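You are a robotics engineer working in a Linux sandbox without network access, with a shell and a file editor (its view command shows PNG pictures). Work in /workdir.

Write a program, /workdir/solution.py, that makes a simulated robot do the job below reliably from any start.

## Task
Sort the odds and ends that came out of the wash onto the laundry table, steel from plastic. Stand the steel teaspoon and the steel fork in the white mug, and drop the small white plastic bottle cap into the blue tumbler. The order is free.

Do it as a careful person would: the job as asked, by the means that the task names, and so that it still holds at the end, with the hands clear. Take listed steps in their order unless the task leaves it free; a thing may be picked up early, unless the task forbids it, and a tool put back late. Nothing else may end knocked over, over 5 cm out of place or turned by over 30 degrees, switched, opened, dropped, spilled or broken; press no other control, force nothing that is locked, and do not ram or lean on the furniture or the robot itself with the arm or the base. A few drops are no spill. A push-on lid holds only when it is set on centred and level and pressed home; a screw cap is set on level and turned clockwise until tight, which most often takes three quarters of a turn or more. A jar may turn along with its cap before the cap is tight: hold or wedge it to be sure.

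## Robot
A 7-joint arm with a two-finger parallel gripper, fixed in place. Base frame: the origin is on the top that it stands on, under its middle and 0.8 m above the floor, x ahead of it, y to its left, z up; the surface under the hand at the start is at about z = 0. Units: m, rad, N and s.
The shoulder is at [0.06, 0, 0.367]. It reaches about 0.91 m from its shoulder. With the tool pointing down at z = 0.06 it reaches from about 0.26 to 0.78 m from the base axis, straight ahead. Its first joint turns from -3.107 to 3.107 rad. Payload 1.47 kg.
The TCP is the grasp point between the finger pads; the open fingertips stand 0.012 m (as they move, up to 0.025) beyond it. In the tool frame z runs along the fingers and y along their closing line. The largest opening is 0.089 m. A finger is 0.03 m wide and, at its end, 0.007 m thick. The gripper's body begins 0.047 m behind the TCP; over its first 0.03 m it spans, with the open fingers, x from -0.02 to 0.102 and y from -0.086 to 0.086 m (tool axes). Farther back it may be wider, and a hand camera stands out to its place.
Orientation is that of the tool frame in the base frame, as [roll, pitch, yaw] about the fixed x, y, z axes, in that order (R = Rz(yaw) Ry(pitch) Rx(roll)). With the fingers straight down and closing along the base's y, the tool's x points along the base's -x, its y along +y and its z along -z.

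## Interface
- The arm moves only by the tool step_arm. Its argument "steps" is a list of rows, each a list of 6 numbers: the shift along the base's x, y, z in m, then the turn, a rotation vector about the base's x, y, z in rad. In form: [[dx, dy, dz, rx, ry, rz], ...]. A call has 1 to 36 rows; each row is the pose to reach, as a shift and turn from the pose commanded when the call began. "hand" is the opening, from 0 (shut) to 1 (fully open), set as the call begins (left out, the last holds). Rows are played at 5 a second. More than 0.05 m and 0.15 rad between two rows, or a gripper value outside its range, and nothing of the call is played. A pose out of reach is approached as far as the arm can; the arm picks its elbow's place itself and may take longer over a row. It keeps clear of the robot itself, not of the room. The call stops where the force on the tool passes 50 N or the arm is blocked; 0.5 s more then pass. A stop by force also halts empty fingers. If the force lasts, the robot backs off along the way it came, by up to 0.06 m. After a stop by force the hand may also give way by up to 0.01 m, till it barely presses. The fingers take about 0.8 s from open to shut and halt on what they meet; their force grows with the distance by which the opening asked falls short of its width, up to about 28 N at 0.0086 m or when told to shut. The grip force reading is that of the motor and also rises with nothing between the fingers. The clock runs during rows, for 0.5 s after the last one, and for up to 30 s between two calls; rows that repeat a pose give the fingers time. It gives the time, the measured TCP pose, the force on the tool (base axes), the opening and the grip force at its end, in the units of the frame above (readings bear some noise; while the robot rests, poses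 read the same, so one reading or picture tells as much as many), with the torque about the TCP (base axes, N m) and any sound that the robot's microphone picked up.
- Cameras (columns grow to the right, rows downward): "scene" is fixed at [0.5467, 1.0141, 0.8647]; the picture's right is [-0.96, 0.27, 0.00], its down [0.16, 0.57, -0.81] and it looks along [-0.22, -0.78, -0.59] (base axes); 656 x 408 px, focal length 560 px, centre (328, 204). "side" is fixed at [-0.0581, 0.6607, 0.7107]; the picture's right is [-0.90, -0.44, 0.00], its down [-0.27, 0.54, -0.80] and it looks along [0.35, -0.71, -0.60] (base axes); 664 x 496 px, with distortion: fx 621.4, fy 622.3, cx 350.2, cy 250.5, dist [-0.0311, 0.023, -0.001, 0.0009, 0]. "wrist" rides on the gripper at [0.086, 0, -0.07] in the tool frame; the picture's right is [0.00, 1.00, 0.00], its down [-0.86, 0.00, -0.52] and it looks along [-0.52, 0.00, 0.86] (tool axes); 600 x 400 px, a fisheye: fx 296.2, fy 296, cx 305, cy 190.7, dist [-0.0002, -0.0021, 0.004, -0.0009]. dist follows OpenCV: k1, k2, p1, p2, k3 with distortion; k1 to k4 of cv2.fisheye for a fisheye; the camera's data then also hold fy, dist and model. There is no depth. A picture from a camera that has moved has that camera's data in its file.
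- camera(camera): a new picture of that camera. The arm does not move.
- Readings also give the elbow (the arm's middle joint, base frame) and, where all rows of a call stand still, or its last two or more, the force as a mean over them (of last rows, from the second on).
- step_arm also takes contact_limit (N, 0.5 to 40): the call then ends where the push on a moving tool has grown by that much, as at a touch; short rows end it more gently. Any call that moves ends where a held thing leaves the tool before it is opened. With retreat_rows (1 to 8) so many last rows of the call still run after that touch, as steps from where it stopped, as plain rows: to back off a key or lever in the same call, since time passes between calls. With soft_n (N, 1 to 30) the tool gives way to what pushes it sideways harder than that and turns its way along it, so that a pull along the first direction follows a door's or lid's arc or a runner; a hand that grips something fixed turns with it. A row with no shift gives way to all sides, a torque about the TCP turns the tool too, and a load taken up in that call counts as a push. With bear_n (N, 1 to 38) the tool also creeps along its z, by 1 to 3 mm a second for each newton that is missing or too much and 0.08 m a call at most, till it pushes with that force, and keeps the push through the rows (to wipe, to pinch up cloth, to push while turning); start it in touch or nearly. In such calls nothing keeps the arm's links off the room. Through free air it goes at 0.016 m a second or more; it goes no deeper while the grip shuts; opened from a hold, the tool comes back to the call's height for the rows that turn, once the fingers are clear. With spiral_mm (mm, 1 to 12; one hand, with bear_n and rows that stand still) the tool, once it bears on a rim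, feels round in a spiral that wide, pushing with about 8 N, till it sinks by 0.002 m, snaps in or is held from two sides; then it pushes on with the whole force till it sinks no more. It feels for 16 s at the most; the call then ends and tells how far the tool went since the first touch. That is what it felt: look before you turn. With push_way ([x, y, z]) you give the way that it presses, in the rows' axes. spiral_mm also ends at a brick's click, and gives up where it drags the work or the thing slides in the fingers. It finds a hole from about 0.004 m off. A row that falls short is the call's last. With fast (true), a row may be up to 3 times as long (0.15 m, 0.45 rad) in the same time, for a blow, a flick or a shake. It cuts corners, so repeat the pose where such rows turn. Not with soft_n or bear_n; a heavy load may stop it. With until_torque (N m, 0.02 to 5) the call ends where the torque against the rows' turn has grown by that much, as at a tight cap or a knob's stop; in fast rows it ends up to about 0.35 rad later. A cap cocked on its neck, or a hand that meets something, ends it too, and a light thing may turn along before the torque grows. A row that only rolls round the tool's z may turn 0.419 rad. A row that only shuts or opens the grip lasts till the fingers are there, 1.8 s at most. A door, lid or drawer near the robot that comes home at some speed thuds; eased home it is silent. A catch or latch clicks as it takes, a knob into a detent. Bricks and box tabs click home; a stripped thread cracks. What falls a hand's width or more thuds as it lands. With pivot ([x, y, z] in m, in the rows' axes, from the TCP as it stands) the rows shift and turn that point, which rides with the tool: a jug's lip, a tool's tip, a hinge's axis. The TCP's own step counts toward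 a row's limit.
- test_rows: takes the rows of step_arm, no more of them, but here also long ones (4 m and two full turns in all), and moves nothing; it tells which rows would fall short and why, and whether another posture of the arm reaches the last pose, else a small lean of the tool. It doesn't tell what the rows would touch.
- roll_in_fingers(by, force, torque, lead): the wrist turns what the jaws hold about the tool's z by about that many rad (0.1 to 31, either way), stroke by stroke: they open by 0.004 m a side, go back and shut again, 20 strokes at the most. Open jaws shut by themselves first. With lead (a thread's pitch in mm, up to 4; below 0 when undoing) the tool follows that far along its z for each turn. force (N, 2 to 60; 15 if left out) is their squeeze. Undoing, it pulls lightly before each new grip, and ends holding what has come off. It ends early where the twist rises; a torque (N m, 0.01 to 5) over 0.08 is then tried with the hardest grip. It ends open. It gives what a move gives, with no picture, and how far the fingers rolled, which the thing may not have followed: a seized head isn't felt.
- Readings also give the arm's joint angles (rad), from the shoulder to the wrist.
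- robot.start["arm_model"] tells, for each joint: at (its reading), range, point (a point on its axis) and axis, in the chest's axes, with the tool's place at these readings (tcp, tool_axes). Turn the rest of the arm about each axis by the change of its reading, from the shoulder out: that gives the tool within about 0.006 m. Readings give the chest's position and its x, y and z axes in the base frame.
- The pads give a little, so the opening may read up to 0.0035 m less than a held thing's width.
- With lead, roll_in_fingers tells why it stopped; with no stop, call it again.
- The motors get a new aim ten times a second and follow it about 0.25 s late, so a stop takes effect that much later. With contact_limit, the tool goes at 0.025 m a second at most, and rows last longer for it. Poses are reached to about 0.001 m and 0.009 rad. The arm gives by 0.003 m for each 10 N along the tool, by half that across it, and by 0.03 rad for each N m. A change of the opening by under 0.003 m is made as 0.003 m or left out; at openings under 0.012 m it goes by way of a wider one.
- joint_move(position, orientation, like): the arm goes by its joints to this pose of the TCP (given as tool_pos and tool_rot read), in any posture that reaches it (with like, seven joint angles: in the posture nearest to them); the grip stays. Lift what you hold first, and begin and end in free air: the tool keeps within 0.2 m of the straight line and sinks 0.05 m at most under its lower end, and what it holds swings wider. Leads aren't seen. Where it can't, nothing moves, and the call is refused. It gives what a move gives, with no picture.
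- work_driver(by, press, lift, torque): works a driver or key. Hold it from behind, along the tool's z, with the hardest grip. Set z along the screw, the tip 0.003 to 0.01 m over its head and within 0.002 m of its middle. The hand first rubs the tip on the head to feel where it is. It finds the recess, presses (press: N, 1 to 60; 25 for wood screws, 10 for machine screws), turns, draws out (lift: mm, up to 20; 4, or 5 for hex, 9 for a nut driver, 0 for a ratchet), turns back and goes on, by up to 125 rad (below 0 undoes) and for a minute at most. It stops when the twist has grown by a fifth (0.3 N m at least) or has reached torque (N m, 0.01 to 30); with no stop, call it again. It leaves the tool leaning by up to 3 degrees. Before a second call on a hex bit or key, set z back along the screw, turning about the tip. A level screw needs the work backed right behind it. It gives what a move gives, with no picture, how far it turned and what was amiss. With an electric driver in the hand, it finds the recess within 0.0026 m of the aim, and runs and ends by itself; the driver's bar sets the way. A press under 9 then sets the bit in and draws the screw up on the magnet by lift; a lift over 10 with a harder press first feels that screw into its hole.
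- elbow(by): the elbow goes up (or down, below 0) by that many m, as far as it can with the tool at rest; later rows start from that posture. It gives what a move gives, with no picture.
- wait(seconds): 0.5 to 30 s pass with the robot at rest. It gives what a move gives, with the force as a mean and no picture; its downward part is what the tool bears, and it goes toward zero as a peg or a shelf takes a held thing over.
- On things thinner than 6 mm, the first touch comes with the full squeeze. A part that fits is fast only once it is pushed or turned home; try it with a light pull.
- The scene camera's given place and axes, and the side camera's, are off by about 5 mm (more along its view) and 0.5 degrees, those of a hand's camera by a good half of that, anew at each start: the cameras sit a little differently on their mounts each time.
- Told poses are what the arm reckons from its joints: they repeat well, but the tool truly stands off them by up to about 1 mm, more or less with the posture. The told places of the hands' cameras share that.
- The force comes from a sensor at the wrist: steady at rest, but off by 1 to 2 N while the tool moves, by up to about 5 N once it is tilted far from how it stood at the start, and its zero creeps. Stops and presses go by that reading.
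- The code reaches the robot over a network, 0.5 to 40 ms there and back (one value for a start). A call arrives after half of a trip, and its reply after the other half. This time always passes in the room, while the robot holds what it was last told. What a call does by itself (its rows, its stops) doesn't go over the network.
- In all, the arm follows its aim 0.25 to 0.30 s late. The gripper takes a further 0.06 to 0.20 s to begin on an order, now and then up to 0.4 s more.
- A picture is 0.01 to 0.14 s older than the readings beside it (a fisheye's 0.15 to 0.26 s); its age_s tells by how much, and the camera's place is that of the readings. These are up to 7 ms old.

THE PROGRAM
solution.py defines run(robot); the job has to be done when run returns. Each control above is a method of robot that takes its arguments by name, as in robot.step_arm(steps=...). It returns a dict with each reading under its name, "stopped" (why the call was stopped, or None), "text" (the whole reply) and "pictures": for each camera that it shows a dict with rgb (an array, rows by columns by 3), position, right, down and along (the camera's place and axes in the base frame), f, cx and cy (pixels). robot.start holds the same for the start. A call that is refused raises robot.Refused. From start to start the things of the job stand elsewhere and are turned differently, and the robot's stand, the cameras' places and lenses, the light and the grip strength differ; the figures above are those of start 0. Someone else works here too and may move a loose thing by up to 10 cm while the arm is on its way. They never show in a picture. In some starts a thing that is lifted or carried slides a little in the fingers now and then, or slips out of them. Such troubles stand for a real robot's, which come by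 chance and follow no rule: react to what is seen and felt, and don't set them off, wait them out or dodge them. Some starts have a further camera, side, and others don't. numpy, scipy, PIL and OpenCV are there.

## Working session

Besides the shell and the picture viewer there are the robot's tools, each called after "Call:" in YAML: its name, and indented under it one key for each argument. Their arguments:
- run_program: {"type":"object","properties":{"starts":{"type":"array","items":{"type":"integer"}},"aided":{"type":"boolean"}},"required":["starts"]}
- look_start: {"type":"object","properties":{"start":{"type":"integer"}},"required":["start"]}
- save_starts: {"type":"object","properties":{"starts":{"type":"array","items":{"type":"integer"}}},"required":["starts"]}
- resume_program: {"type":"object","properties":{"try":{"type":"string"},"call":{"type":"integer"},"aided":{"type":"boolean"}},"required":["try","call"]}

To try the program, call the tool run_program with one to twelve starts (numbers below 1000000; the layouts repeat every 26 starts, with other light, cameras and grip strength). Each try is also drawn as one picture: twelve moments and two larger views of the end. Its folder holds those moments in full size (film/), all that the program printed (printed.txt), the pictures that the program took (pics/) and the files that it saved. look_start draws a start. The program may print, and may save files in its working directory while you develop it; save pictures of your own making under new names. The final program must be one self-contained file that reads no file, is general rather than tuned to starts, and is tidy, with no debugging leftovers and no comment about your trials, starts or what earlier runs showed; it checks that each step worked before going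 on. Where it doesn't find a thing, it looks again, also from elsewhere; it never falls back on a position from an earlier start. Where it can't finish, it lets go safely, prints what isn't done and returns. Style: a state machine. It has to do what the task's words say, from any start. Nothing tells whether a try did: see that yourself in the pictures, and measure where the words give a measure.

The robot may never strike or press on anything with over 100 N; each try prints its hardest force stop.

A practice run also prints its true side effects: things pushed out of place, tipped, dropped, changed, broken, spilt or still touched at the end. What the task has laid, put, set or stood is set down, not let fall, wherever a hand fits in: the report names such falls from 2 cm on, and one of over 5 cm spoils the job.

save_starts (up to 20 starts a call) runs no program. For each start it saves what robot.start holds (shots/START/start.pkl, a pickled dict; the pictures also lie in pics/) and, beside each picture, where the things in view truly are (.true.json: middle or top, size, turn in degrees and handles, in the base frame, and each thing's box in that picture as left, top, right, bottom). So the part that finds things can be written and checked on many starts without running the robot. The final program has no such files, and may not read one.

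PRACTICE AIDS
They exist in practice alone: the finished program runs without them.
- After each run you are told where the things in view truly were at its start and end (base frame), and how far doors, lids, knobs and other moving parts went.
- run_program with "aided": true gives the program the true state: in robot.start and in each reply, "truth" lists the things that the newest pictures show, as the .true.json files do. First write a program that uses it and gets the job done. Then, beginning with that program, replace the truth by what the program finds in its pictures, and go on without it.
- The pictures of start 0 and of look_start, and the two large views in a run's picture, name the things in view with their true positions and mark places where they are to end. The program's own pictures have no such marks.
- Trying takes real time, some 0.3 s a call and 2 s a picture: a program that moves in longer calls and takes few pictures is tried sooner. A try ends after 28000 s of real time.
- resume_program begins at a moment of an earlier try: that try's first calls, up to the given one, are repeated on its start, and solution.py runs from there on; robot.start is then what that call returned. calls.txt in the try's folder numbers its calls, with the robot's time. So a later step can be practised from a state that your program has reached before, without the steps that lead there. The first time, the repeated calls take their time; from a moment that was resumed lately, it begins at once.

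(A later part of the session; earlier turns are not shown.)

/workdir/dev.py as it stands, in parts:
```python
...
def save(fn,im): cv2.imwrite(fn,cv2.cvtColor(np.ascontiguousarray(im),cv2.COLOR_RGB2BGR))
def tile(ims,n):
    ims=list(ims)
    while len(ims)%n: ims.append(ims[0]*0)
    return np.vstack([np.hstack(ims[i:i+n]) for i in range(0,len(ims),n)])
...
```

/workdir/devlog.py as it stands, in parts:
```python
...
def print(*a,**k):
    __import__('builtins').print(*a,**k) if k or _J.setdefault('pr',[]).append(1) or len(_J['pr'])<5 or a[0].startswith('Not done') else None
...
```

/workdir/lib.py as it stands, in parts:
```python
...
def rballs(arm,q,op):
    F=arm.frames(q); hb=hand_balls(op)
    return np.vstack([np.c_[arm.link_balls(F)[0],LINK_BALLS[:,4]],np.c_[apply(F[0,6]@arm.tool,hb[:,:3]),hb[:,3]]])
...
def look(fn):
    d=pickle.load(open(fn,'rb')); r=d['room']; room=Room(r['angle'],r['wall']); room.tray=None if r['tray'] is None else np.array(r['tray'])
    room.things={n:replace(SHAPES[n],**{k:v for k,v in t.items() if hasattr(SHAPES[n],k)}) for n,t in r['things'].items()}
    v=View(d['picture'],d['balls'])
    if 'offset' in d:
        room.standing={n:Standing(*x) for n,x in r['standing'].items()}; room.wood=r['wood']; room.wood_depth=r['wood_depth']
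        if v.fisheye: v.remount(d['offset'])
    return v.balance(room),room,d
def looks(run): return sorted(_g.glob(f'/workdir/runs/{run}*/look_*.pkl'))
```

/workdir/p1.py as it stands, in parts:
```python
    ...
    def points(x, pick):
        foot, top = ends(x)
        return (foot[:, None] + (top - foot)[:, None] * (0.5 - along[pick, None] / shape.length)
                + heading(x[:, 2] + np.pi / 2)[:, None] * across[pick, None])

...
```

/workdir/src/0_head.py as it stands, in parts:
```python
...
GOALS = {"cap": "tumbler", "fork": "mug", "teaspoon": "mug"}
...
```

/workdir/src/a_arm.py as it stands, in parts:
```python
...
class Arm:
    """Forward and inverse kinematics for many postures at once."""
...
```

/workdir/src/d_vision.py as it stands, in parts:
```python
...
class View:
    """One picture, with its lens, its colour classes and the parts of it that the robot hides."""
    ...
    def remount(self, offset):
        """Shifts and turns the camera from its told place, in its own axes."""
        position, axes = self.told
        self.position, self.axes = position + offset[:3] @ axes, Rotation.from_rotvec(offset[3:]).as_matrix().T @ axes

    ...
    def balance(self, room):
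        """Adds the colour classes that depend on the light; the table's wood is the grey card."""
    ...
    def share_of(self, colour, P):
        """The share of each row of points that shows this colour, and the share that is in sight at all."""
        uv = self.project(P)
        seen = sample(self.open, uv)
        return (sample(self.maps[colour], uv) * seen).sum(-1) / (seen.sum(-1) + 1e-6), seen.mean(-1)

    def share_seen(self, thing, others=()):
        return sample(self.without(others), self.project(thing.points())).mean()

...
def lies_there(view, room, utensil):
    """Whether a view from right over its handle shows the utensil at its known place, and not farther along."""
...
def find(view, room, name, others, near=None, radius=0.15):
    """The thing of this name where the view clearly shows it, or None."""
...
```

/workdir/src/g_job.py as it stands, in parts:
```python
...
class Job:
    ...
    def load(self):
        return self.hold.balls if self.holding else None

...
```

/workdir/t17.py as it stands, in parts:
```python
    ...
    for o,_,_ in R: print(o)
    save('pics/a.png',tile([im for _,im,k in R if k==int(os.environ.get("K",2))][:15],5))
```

Call:
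run_program:
  starts: [21,23,24,25]
  aided: true

```text
start 21: the program ran to its end; ended at 215 s after 148 calls; force stops 0; side effects: none; picture: runs/030_start21/film.png
truly, at the start (base frame, m): teaspoon middle [0.349, 0.098, 0.002], turned 4.0 degrees; fork middle [0.227, 0.292, 0.002], turned -19.0 degrees; bottle cap middle [0.226, 0.114, 0.008], turned 165.0 degrees; plastic tumbler middle [0.19, 0.386, 0.053], turned -134.0 degrees
truly, at the end (base frame, m): teaspoon middle [0.364, 0.451, 0.063], turned 155.0 degrees; fork middle [0.389, 0.465, 0.078], turned -141.0 degrees; bottle cap middle [0.196, 0.397, 0.021], turned 157.0 degrees; plastic tumbler middle [0.19, 0.386, 0.053], turned -134.0 degrees; enamel mug middle [0.364, 0.465, 0.043], turned 100.0 degrees; clothes peg middle [0.227, -0.046, 0.009], turned -87.0 degrees; peg jaw middle [0.218, -0.046, 0.009], turned to -0.0 degrees (shut 0.0, open 18.0); clothes peg middle [0.248, -0.046, 0.009], turned 93.0 degrees; peg jaw middle [0.257, -0.046, 0.009], turned to -0.0 degrees (shut 0.0, open 18.0); clothes peg middle [0.279, -0.046, 0.009], turned 93.0 degrees; peg jaw middle [0.288, -0.046, 0.009], turned to -0.0 degrees (shut 0.0, open 18.0); peg jaw middle [0.311, -0.046, 0.009], turned to -0.0 degrees (shut 0.0, open 18.0); clothes peg middle [0.32, -0.046, 0.009], turned -86.0 degrees; clothes peg middle [0.341, -0.046, 0.009], turned 94.0 degrees; peg jaw middle [0.35, -0.046, 0.009], turned to -0.0 degrees (shut 0.0, open 18.0); clothes peg middle [0.372, -0.046, 0.009], turned 87.0 degrees
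truly, parts that move: peg jaw turns from 0 (shut) to 18 (open) degrees: -0 at the start, -0 to -0 on the way, -0 at the end; peg jaw turns from 0 (shut) to 18 (open) degrees: -0 at the start, -0 to -0 on the way, -0 at the end; peg jaw turns from 0 (shut) to 18 (open) degrees: -0 at the start, -0 to -0 on the way, -0 at the end; peg jaw turns from 0 (shut) to 18 (open) degrees: -0 at the start, -0 to -0 on the way, -0 at the end; peg jaw turns from 0 (shut) to 18 (open) degrees: -0 at the start, -0 to -0 on the way, -0 at the end; peg jaw turns from 0 (shut) to 18 (open) degrees: -0 at the start, -0 to -0 on the way, -0 at the end; peg jaw turns from 0 (shut) to 18 (open) degrees: -0 at the start, -0 to -0 on the way, -0 at the end; peg jaw turns from 0 (shut) to 18 (open) degrees: -0 at the start, -0 to -0 on the way, -0 at the end
The cap is in the tumbler.
The fork is in the mug.
The teaspoon is in the mug.

start 23: the program ran to its end; ended at 365 s after 261 calls; force stops 0; side effects: none; picture: runs/030_start23/film.png
truly, at the start (base frame, m): teaspoon middle [0.092, -0.195, 0.002], turned -118.0 degrees; fork middle [0.296, -0.222, 0.002], turned 51.0 degrees; bottle cap middle [0.046, -0.312, 0.008], turned -22.0 degrees; plastic tumbler middle [0.256, 0.062, 0.053], turned 125.0 degrees; laundry window casement middle [0.083, -0.499, 0.692], turned to 0.0 degrees (shut 0.0, open 70.0); clothes peg middle [-0.046, -0.363, 0.009], turned -177.0 degrees; peg jaw middle [-0.046, -0.354, 0.009], turned to -0.0 degrees (shut 0.0, open 18.0); peg jaw middle [-0.046, -0.331, 0.009], turned to -0.0 degrees (shut 0.0, open 18.0); clothes peg middle [-0.046, -0.322, 0.009], turned -3.0 degrees; peg jaw middle [-0.046, -0.3, 0.009], turned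 to -0.0 degrees (shut 0.0, open 18.0); clothes peg middle [-0.046, -0.291, 0.009], turned 4.0 degrees; clothes peg middle [-0.046, -0.27, 0.009], turned -176.0 degrees; peg jaw middle [-0.046, -0.261, 0.009], turned to -0.0 degrees (shut 0.0, open 18.0)
truly, at the end (base frame, m): teaspoon middle [0.091, -0.103, 0.002], turned -119.0 degrees; fork middle [0.457, -0.364, 0.077], turned 24.0 degrees; plastic tumbler middle [0.256, 0.062, 0.053], turned 125.0 degrees; enamel mug middle [0.469, -0.347, 0.043], turned 152.0 degrees; peg jaw middle [-0.046, -0.207, 0.009], turned to -0.0 degrees (shut 0.0, open 18.0); clothes peg middle [-0.046, -0.198, 0.009], turned 3.0 degrees; clothes peg middle [-0.046, -0.177, 0.009], turned -177.0 degrees; clothes peg middle [-0.046, -0.229, 0.009], turned 3.0 degrees; peg jaw middle [-0.046, -0.238, 0.009], turned to -0.0 degrees (shut 0.0, open 18.0); peg jaw middle [-0.046, -0.168, 0.009], turned to -0.0 degrees (shut 0.0, open 18.0); peg jaw middle [-0.046, -0.261, 0.009], turned to -0.0 degrees (shut 0.0, open 18.0); clothes peg middle [-0.046, -0.27, 0.009], turned -176.0 degrees; clothes peg middle [-0.046, -0.291, 0.009], turned 4.0 degrees
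truly, parts that move: laundry window casement turns from 0 (shut) to 70 (open) degrees: 0 at the start, 0 to 0 on the way, 0 at the end; peg jaw turns from 0 (shut) to 18 (open) degrees: -0 at the start, -0 to -0 on the way, -0 at the end; peg jaw turns from 0 (shut) to 18 (open) degrees: -0 at the start, -0 to -0 on the way, -0 at the end; peg jaw turns from 0 (shut) to 18 (open) degrees: -0 at the start, -0 to -0 on the way, -0 at the end; peg jaw turns from 0 (shut) to 18 (open) degrees: -0 at the start, -0 to -0 on the way, -0 at the end; peg jaw turns from 0 (shut) to 18 (open) degrees: -0 at the start, -0 to -0 on the way, -0 at the end; peg jaw turns from 0 (shut) to 18 (open) degrees: -0 at the start, -0 to -0 on the way, -0 at the end; peg jaw turns from 0 (shut) to 18 (open) degrees: -0 at the start, -0 to -0 on the way, -0 at the end
teaspoon, grasp: the jaws shut to 0.0000 m, not to 0.0120 m
teaspoon, inspect: the teaspoon is not where it was
teaspoon, approach: the hand has no way to it
teaspoon, approach: the hand has no way to it
Not done: the teaspoon was not seen to be in the mug.

start 24: the program ran to its end; ended at 343 s after 252 calls; force stops 0; side effects: none; picture: runs/030_start24/film.png
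truly, at the start (base frame, m): teaspoon middle [0.237, -0.114, 0.002], turned 85.0 degrees; mug top [0.361, -0.03, 0.004], turned -24.0 degrees; fork middle [0.18, 0.102, 0.002], turned 145.0 degrees; bottle cap middle [0.402, -0.154, 0.008], turned 58.0 degrees; plastic tumbler middle [0.229, 0.268, 0.053], turned 160.0 degrees; enamel mug middle [0.374, -0.036, 0.043], turned -24.0 degrees
truly, at the end (base frame, m): teaspoon middle [0.362, -0.033, 0.06], turned 90.0 degrees; mug top [0.361, -0.029, 0.004], turned -23.0 degrees; fork middle [0.35, -0.056, 0.079], turned 57.0 degrees; plastic tumbler middle [0.23, 0.268, 0.053], turned 160.0 degrees; enamel mug middle [0.375, -0.034, 0.043], turned -23.0 degrees; clothes peg middle [0.128, -0.193, 0.009], turned -132.0 degrees; clothes peg middle [0.143, -0.208, 0.009], turned 48.0 degrees; peg jaw middle [0.15, -0.214, 0.009], turned to -0.0 degrees (shut 0.0, open 18.0); peg jaw middle [0.121, -0.187, 0.009], turned to -0.0 degrees (shut 0.0, open 18.0); clothes peg middle [0.165, -0.23, 0.009], turned 48.0 degrees; peg jaw middle [0.171, -0.236, 0.009], turned to -0.0 degrees (shut 0.0, open 18.0); peg jaw middle [0.187, -0.253, 0.009], turned to -0.0 degrees (shut 0.0, open 18.0); clothes peg middle [0.194, -0.259, 0.009], turned -131.0 degrees; clothes peg middle [0.208, -0.274, 0.009], turned 49.0 degrees; peg jaw middle [0.215, -0.28, 0.009], turned to -0.0 degrees (shut 0.0, open 18.0); clothes peg middle [0.231, -0.296, 0.009], turned 42.0 degrees
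truly, parts that move: peg jaw turns from 0 (shut) to 18 (open) degrees: -0 at the start, -0 to -0 on the way, -0 at the end; peg jaw turns from 0 (shut) to 18 (open) degrees: -0 at the start, -0 to -0 on the way, -0 at the end; peg jaw turns from 0 (shut) to 18 (open) degrees: -0 at the start, -0 to -0 on the way, -0 at the end; peg jaw turns from 0 (shut) to 18 (open) degrees: -0 at the start, -0 to -0 on the way, -0 at the end; peg jaw turns from 0 (shut) to 18 (open) degrees: -0 at the start, -0 to -0 on the way, -0 at the end; peg jaw turns from 0 (shut) to 18 (open) degrees: -0 at the start, -0 to -0 on the way, -0 at the end; peg jaw turns from 0 (shut) to 18 (open) degrees: -0 at the start, -0 to -0 on the way, -0 at the end; peg jaw turns from 0 (shut) to 18 (open) degrees: -0 at the start, -0 to -0 on the way, -0 at the end
cap, grasp: the jaws shut to 0.0281 m, not to 0.0340 m
cap, deliver: the tumbler has been moved
cap, deliver: the tumbler has been moved
cap, deliver: the tumbler has been moved

start 25: the program ran to its end; ended at 227 s after 155 calls; force stops 0; side effects: none; picture: runs/030_start25/film.png
truly, at the start (base frame, m): teaspoon middle [0.201, -0.011, 0.002], turned -127.0 degrees; mug top [0.429, 0.078, 0.004], turned 57.0 degrees; fork middle [0.241, 0.073, 0.002], turned -41.0 degrees; bottle cap middle [0.366, -0.165, 0.008], turned -136.0 degrees; plastic tumbler middle [0.174, 0.277, 0.053], turned 60.0 degrees
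truly, at the end (base frame, m): teaspoon middle [0.421, 0.083, 0.068], turned 152.0 degrees; mug top [0.429, 0.078, 0.004], turned 56.0 degrees; fork middle [0.444, 0.099, 0.077], turned -123.0 degrees; bottle cap middle [0.181, 0.274, 0.012], turned 8.0 degrees; plastic tumbler middle [0.174, 0.277, 0.053], turned 60.0 degrees; enamel mug middle [0.438, 0.091, 0.043], turned 56.0 degrees; peg jaw middle [0.15, -0.214, 0.009], turned to -0.0 degrees (shut 0.0, open 18.0); clothes peg middle [0.143, -0.208, 0.009], turned 48.0 degrees; clothes peg middle [0.128, -0.193, 0.009], turned -132.0 degrees; clothes peg middle [0.165, -0.23, 0.009], turned 48.0 degrees
truly, parts that move: peg jaw turns from 0 (shut) to 18 (open) degrees: -0 at the start, -0 to -0 on the way, -0 at the end; peg jaw turns from 0 (shut) to 18 (open) degrees: -0 at the start, -0 to -0 on the way, -0 at the end; peg jaw turns from 0 (shut) to 18 (open) degrees: -0 at the start, -0 to -0 on the way, -0 at the end; peg jaw turns from 0 (shut) to 18 (open) degrees: -0 at the start, -0 to -0 on the way, -0 at the end; peg jaw turns from 0 (shut) to 18 (open) degrees: -0 at the start, -0 to -0 on the way, -0 at the end; peg jaw turns from 0 (shut) to 18 (open) degrees: -0 at the start, -0 to -0 on the way, -0 at the end; peg jaw turns from 0 (shut) to 18 (open) degrees: -0 at the start, -0 to -0 on the way, -0 at the end; peg jaw turns from 0 (shut) to 18 (open) degrees: -0 at the start, -0 to -0 on the way, -0 at the end
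The cap is in the tumbler.
The fork is in the mug.
The teaspoon is in the mug.
```

```bash
cd /workdir && for s in 21 23 24 25; do echo == $s; grep -E "NOTE lies|HOLD|MOVED|SETBACK|NOTE standing spoon" runs/030_start$s/log.txt | sed 's/np.float64//g; s/spine.*//' | cut -c1-110 | awk '!a[$0]++' | head -19; done; cat > t25.py <<'E'
from lib import *
import glob
ims=[]
for s in (21,23,24,25):
  for fn in looks(f'030_start{s}'):
    d=pickle.load(open(fn,'rb'))
    if d['state']=='grasp' or (s==24 and d['state']=='deliver' and d['name']=='cap' and len([1 for i in ims if i[1]])<3):
        v,room,d=look(fn); im=(v.rgb*(0.5+0.5*v.open[...,None])).astype(np.uint8); im=cv2.resize(im,(375,250)); cv2.putText(im,fn[14:-4],(5,15),0,0.5,(255,255,0),1); ims.append((im,d['state']=='deliver'))
save('pics/a.png',tile([i for i,_ in ims[:16]],4))
E
python t25.py
```

```text
== 21
   HOLD pitch 40B w=0.0170 shift=False 
   NOTE lies (np.float32(0.9380229), np.float32(0.7527497), (0.0))
   HOLD pitch 0B w=0.0120 shift=False 
   NOTE lies (np.float32(0.6852832), np.float32(0.5654594), (0.0))
   NOTE standing spoon 0.34 lean 27 true lean 27 z 0.063 d=[-0.8716 -0.5771  0.8198]
== 23
   HOLD pitch 0A w=0.0170 shift=False 
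   NOTE lies (np.float32(0.6765693), np.float32(0.56610817), (0.0))
   HOLD pitch -15B w=0.0120 shift=True 
   MOVED teaspoon [0.092, -0.195, 0.002] -> [0.091, -0.103, 0.002] -119.0 0
   NOTE lies (np.float32(0.13870162), np.float32(0.37316397), (0.09))
SETBACK teaspoon grasp the jaws shut to 0.0000 m, not to 0.0120 m
SETBACK teaspoon inspect the teaspoon is not where it was
SETBACK teaspoon approach the hand has no way to it
== 24
   MOVED cap [0.402, -0.154, 0.008] -> [0.315, -0.125, 0.008] 61.0 0
SETBACK cap grasp the jaws shut to 0.0281 m, not to 0.0340 m
SETBACK cap deliver the tumbler has been moved
   HOLD pitch 20B w=0.0170 shift=False 
   NOTE lies (np.float32(0.92629325), np.float32(0.78084224), (0.0))
   HOLD pitch 20B w=0.0120 shift=False 
   NOTE lies (np.float32(0.8863147), np.float32(0.5679285), (0.0))
   MOVED fork [0.347, -0.053, 0.077] -> [0.349, -0.056, 0.079] 57.0 53
   NOTE standing spoon 0.24 lean 34 true lean 33 z 0.06 d=[ 0.3036 -0.5244 -0.0016]
== 25
   HOLD pitch 10B w=0.0170 shift=False 
   NOTE lies (np.float32(0.90422136), np.float32(0.72616166), (0.0))
   HOLD pitch 30A w=0.0120 shift=False 
   NOTE lies (np.float32(0.66706586), np.float32(0.6726494), (0.015))
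   NOTE standing spoon 0.10 lean 25 true lean 10 z 0.068 d=[-9.0497 22.3356 -3.1138]
   NOTE standing spoon 0.35 lean 22 true lean 10 z 0.068 d=[17.8154 12.4257 -1.9129]
```

View /workdir/pics/a.png

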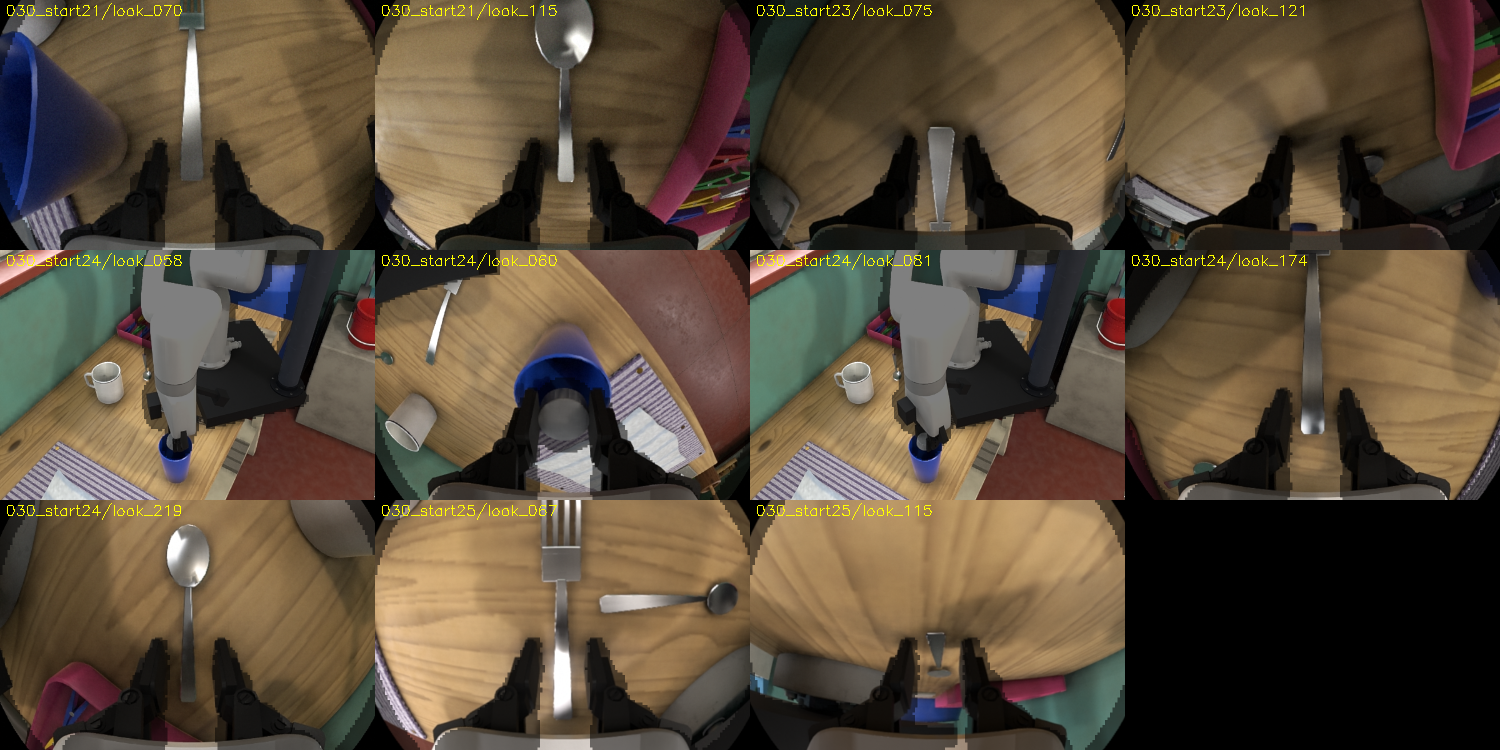

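```bash
cd /workdir && cat > t26.py <<'E'
from lib import *
for r,src,n in (('028_start23','026_start23/look_061','fork'),('029_start20','026_start20/look_056','fork')):
    _,room,d=look(f'runs/{src}.pkl'); R=pickle.load(open(f'runs/{r}/r.pkl','rb')); arm=Arm(load(int(r[-2:]))[0])
    v=View(R['pictures']['wrist'],rballs(arm,np.array(R['joint angles']),R['grip_width'])); v.remount(d['offset']); v.balance(room)
    print(r,lies_there(v,room,room.things[n]))
import glob
for run in sorted(glob.glob('runs/030*')):
  for fn in sorted(glob.glob(run+'/look_*')):
    d=pickle.load(open(fn,'rb'))
    if d['state']=='deliver':
        v,room,d=look(fn); name=GOALS[d['name']]; old=room.things[name]; new=find(v,room,name,room.in_mug)
        print(fn[14:-4],d['camera'],name,'share %.2f seen %.2f'%v.share_of(old.colour,(old.points()+old.middle)/2), new and '%.2f d=%.0f e=%.0f seen %.2f'%(new.score,1000*np.linalg.norm(new.middle-old.middle),1000*new.error,v.share_seen(new)))
E
python t26.py | grep -E "^02|wrist|None"
```

```text
028_start23 (np.float32(0.25231358), np.float32(0.7907887), np.float64(-0.085))
029_start20 (np.float32(0.21324725), np.float32(0.41906518), np.float64(0.075))
21/look_042 wrist tumbler share 0.91 seen 0.72 0.93 d=1 e=3 seen 0.79
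21/look_088 wrist mug share 0.95 seen 0.45 0.69 d=0 e=5 seen 0.59
21/look_131 scene mug share 0.00 seen 0.00 None
21/look_133 wrist mug share 1.00 seen 0.56 0.82 d=1 e=21 seen 0.48
21/look_135 side mug share 0.95 seen 0.38 None
23/look_050 wrist tumbler share 1.00 seen 0.59 0.79 d=1 e=4 seen 0.65
23/look_091 scene mug share 0.00 seen 0.00 None
23/look_093 wrist mug share 0.00 seen 0.00 None
23/look_095 side mug share 0.00 seen 0.00 None
24/look_060 wrist tumbler share 0.65 seen 0.79 0.51 d=41 e=4 seen 0.76
24/look_083 wrist tumbler share 0.66 seen 0.79 0.56 d=41 e=5 seen 0.73
24/look_107 wrist tumbler share 0.66 seen 0.79 0.55 d=43 e=5 seen 0.71
24/look_147 scene tumbler share 0.83 seen 0.65 None
24/look_149 wrist tumbler share 0.86 seen 0.77 0.88 d=2 e=3 seen 0.79
24/look_191 scene mug share 1.00 seen 0.06 None
24/look_193 wrist mug share 1.00 seen 0.19 None
24/look_237 scene mug share 0.00 seen 0.00 None
24/look_239 wrist mug share 1.00 seen 0.60 0.64 d=14 e=4 seen 0.71
24/look_241 side mug share 1.00 seen 0.09 None
25/look_039 scene tumbler share 0.00 seen 0.00 None
25/look_041 wrist tumbler share 0.79 seen 0.83 0.72 d=2 e=3 seen 0.77
25/look_085 scene mug share 1.00 seen 0.12 None
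25/look_087 wrist mug share 0.97 seen 0.44 0.59 d=7 e=5 seen 0.58
25/look_134 scene mug share 0.00 seen 0.00 None
25/look_136 wrist mug share 0.70 seen 0.06 0.88 d=1 e=8 seen 0.58
```

```bash
cd /workdir && wc -l src/*.py && cat src/0_head.py src/a_arm.py
```

```text
   36 src/0_head.py
  137 src/a_arm.py
  254 src/b_room.py
  172 src/c_things.py
  494 src/d_vision.py
  108 src/dd_eyes.py
  249 src/e_plans.py
   90 src/f_body.py
  413 src/g_job.py
 1953 total
"""Stand the teaspoon and the fork in the white mug, and drop the bottle cap into the blue tumbler."""

import warnings
from collections import Counter
from contextlib import suppress
from dataclasses import dataclass, replace
from enum import Enum, auto
from functools import lru_cache, partial
from itertools import islice, product

import cv2
import numpy as np
from scipy.ndimage import distance_transform_edt
from scipy.optimize import least_squares
from scipy.sparse.csgraph import dijkstra
from scipy.spatial.transform import Rotation

warnings.filterwarnings("ignore", "Gimbal lock")        # the angles given with this warning are still right

GOALS = {"cap": "tumbler", "fork": "mug", "teaspoon": "mug"}
VESSELS = ("tumbler", "mug")

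PLATE = ((-0.14, -0.125, 0.072), (0.14, 0.218, 0.1))    # the plate that the arm stands on
STAND_MARGIN = 0.008
JOINT_MARGIN = 0.1
JOINT_WEIGHT = np.array([1.5, 1.5, 1.2, 1.2, 0.8, 0.8, 0.5])
TABLE_DEPTH = 0.55
TABLE_SPAN = (-0.3, 0.85)
GRID_CELL, GRID_REACH = 0.01, 90                        # the map of the table: cell size, cells to each side
TRAVEL_HEIGHT = 0.115                                   # hand and load stay above this between places
WOOD_TINT = np.array([0.22, -0.48])                     # log colour ratios of the table top in white light
MOUNT_SPREAD = np.repeat([0.003, 0.005], 3)             # how far the hand's camera may sit off its told place and axes
TRAY_HEIGHT = 0.035
MUG_FLOOR = 0.006
PINCH_OPENING = 0.033
CAP_OPENING = 0.054
# ---------------------------------------------------------------- the arm

UP = np.array([0.0, 0.0, 1.0])


def unit(v):
    v = np.asarray(v, float)
    return v / np.linalg.norm(v, axis=-1, keepdims=True)


def heading(angle):
    """Level unit vector(s) at this angle from the base's x."""
    return np.stack([np.cos(angle), np.sin(angle), np.zeros_like(angle)], -1)


def turn(axis, angle):
    return Rotation.from_rotvec(np.asarray(axis, float) * angle).as_matrix()


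def pose(position, axes):
    T = np.eye(4)
    T[:3, :3], T[:3, 3] = axes, position
    return T


def shifted(T, by):
    return pose(T[:3, 3] + by, T[:3, :3])


def apply(T, points):
    return points @ np.swapaxes(T[..., :3, :3], -1, -2) + (T[:3, 3] if T.ndim == 2 else T[..., None, :3, 3])


def tool_axes(z, y):
    return np.column_stack([np.cross(y, z), y, z])


# Balls that cover the links, as (link, x, y, z, radius) with all joints at zero; x, y, z from the shoulder.
LINK_BALLS = np.array([
    (1, 0, 0.075, 0, 0.055), (1, 0, 0.075, 0.05, 0.055), (1, 0, 0.06, 0.105, 0.055),
    (1, 0, 0, 0.11, 0.055), (1, 0, 0, 0.17, 0.052),
    (2, 0.005, 0, 0.23, 0.052), (2, 0.052, 0.005, 0.293, 0.055),
    (3, 0.052, -0.065, 0.293, 0.052), (3, 0.02, -0.06, 0.345, 0.048), (3, -0.015, -0.04, 0.39, 0.048),
    (3, -0.025, 0, 0.42, 0.046), (3, -0.025, 0, 0.465, 0.044),
    (4, -0.025, -0.005, 0.51, 0.044), (4, -0.025, -0.04, 0.55, 0.042), (4, -0.025, -0.06, 0.595, 0.042),
    (4, -0.025, -0.06, 0.636, 0.044),
    (5, -0.025, 0.005, 0.636, 0.048), (5, -0.063, 0, 0.645, 0.048), (5, -0.101, 0, 0.64, 0.048),
    (5, -0.101, 0, 0.68, 0.044), (5, -0.101, 0, 0.72, 0.044)])

# Balls that cover the gripper's body, its camera and the block across from that, in the tool's frame.
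BODY_BALLS = np.array(
    [(0, y, z, r) for y in (-0.018, 0.018) for z, r in ((-0.125, 0.038), (-0.098, 0.037))]
    + [(0, y, -0.074, 0.027) for y in (-0.032, 0, 0.032)]
    + [(-0.037, y, z, 0.022) for y in (-0.01, 0.01) for z in (-0.09, -0.115)]
    + [(0.088, y, -0.08, 0.021) for y in (-0.008, 0.008)] + [(0.055, 0, -0.105, 0.016)]
    + [(0, y, -0.15, 0.013) for y in (-0.04, 0.04)])

MAX_OPENING = 0.089


def finger_reach(opening):
    """How far the fingertips stand beyond the TCP; they swing back as the jaws open."""
    return np.interp(opening, [0, 0.011, 0.022, 0.031, 0.044, 0.062, 0.075, 0.089],
                     [0.0244, 0.0251, 0.0254, 0.025, 0.0238, 0.0208, 0.0172, 0.012])


@lru_cache
def hand_balls(opening):
    """Balls that cover the whole gripper at this opening, in the tool's frame."""
    half, tip = opening / 2, finger_reach(opening)
    rows = []
    for side in (-1, 1):
        rows += [(x, side * (half + 0.0035), tip - 0.0035, 0.0035) for x in (-0.0115, 0, 0.0115)]
        rows += [(x, side * (half + 0.005), tip - back, 0.005) for x in (-0.01, 0.01) for back in (0.013, 0.023)]
        rows += [(x, side * (half + 0.007), tip - back, 0.008) for x in (-0.008, 0.008) for back in (0.035, 0.048)]
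        rows += [(0, side * (half + 0.012), tip - 0.06, 0.016), (0, side * (half + 0.026), tip - 0.08, 0.017)]
    return np.vstack([rows, BODY_BALLS])


def lowest(T, opening, load=None):
    """The height of the lowest point of the hand and of its load, at one tool pose or many."""
    balls = hand_balls(opening) if load is None else np.vstack([hand_balls(opening), load])
    return (apply(T, balls[:, :3])[..., 2] - balls[:, 3]).min(-1)


class Arm:
    """Forward and inverse kinematics for many postures at once."""

    def __init__(self, start):
        model, chest = start["arm_model"], np.array(start["chest position"])
        points, axes = np.array(model["point"]) + chest, unit(model["axis"])
        tool = pose(np.array(model["tcp"]) + chest,
                    Rotation.from_matrix(np.array(model["tool_axes"]).T).as_matrix())
        for i, angle in enumerate(model["at"]):
            R = turn(axes[i], -angle)
            back = pose(points[i] - R @ points[i], R)
            points[i + 1:], axes[i + 1:], tool = apply(back, points[i + 1:]), axes[i + 1:] @ R.T, back @ tool
        self.points, self.axes, self.tool, self.shoulder = points, axes, tool, points[0]
        self.low, self.high = (np.array(model["range"]) + [JOINT_MARGIN, -JOINT_MARGIN]).T
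        self.cross = np.array([np.cross(np.eye(3), a) for a in axes])

    def frames(self, q):
        """The motion of each link from the zero posture: (postures, 7, 4, 4)."""
        q = np.atleast_2d(q)[..., None, None]
        R = np.eye(3) + np.sin(q) * self.cross + (1 - np.cos(q)) * (self.cross @ self.cross)
        F = np.zeros((len(q), 7, 4, 4))
        F[..., :3, :3], F[..., 3, 3] = R, 1
        F[..., :3, 3] = self.points - np.einsum("nkij,kj->nki", R, self.points)
        for i in range(1, 7):
            F[:, i] = F[:, i - 1] @ F[:, i]
        return F

    def tool_pose(self, q):
        return self.frames(q)[:, 6] @ self.tool

    def link_balls(self, F):
        links = F[:, LINK_BALLS[:, 0].astype(int)]
        return np.einsum("nkij,kj->nki", links[..., :3, :3], LINK_BALLS[:, 1:4] + self.shoulder) + links[..., :3, 3]

    def solve(self, goals, q, steps=40):
        """Joint angles for the tool poses goals, by least change from q. Returns them and which ones fit."""
        q = np.clip(np.array(q, float), self.low, self.high)
        for step in range(steps + 1):
            F = self.frames(q)
            T = F[:, 6] @ self.tool
            spin = Rotation.from_matrix(goals[:, :3, :3] @ np.swapaxes(T[:, :3, :3], 1, 2)).as_rotvec()
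            error = np.hstack([goals[:, :3, 3] - T[:, :3, 3], 0.2 * spin])
            size = np.linalg.norm(error, axis=1)
            if step == steps or size.max() < 1e-5:
                return q, size < 3e-4
            axes = np.einsum("nkij,kj->nki", F[..., :3, :3], self.axes)
            points = np.einsum("nkij,kj->nki", F[..., :3, :3], self.points) + F[..., :3, 3]
            J = np.concatenate([np.cross(axes, T[:, None, :3, 3] - points), 0.2 * axes], 2)
            damping = (1e-6 + 0.05 * size ** 2)[:, None, None] * np.eye(6)
            change = (J @ np.linalg.solve(np.swapaxes(J, 1, 2) @ J + damping, error[..., None]))[..., 0]
            change *= np.minimum(1, 0.4 / (np.abs(change).max(1, keepdims=True) + 1e-9))
            q = np.clip(q + change, self.low, self.high)
```

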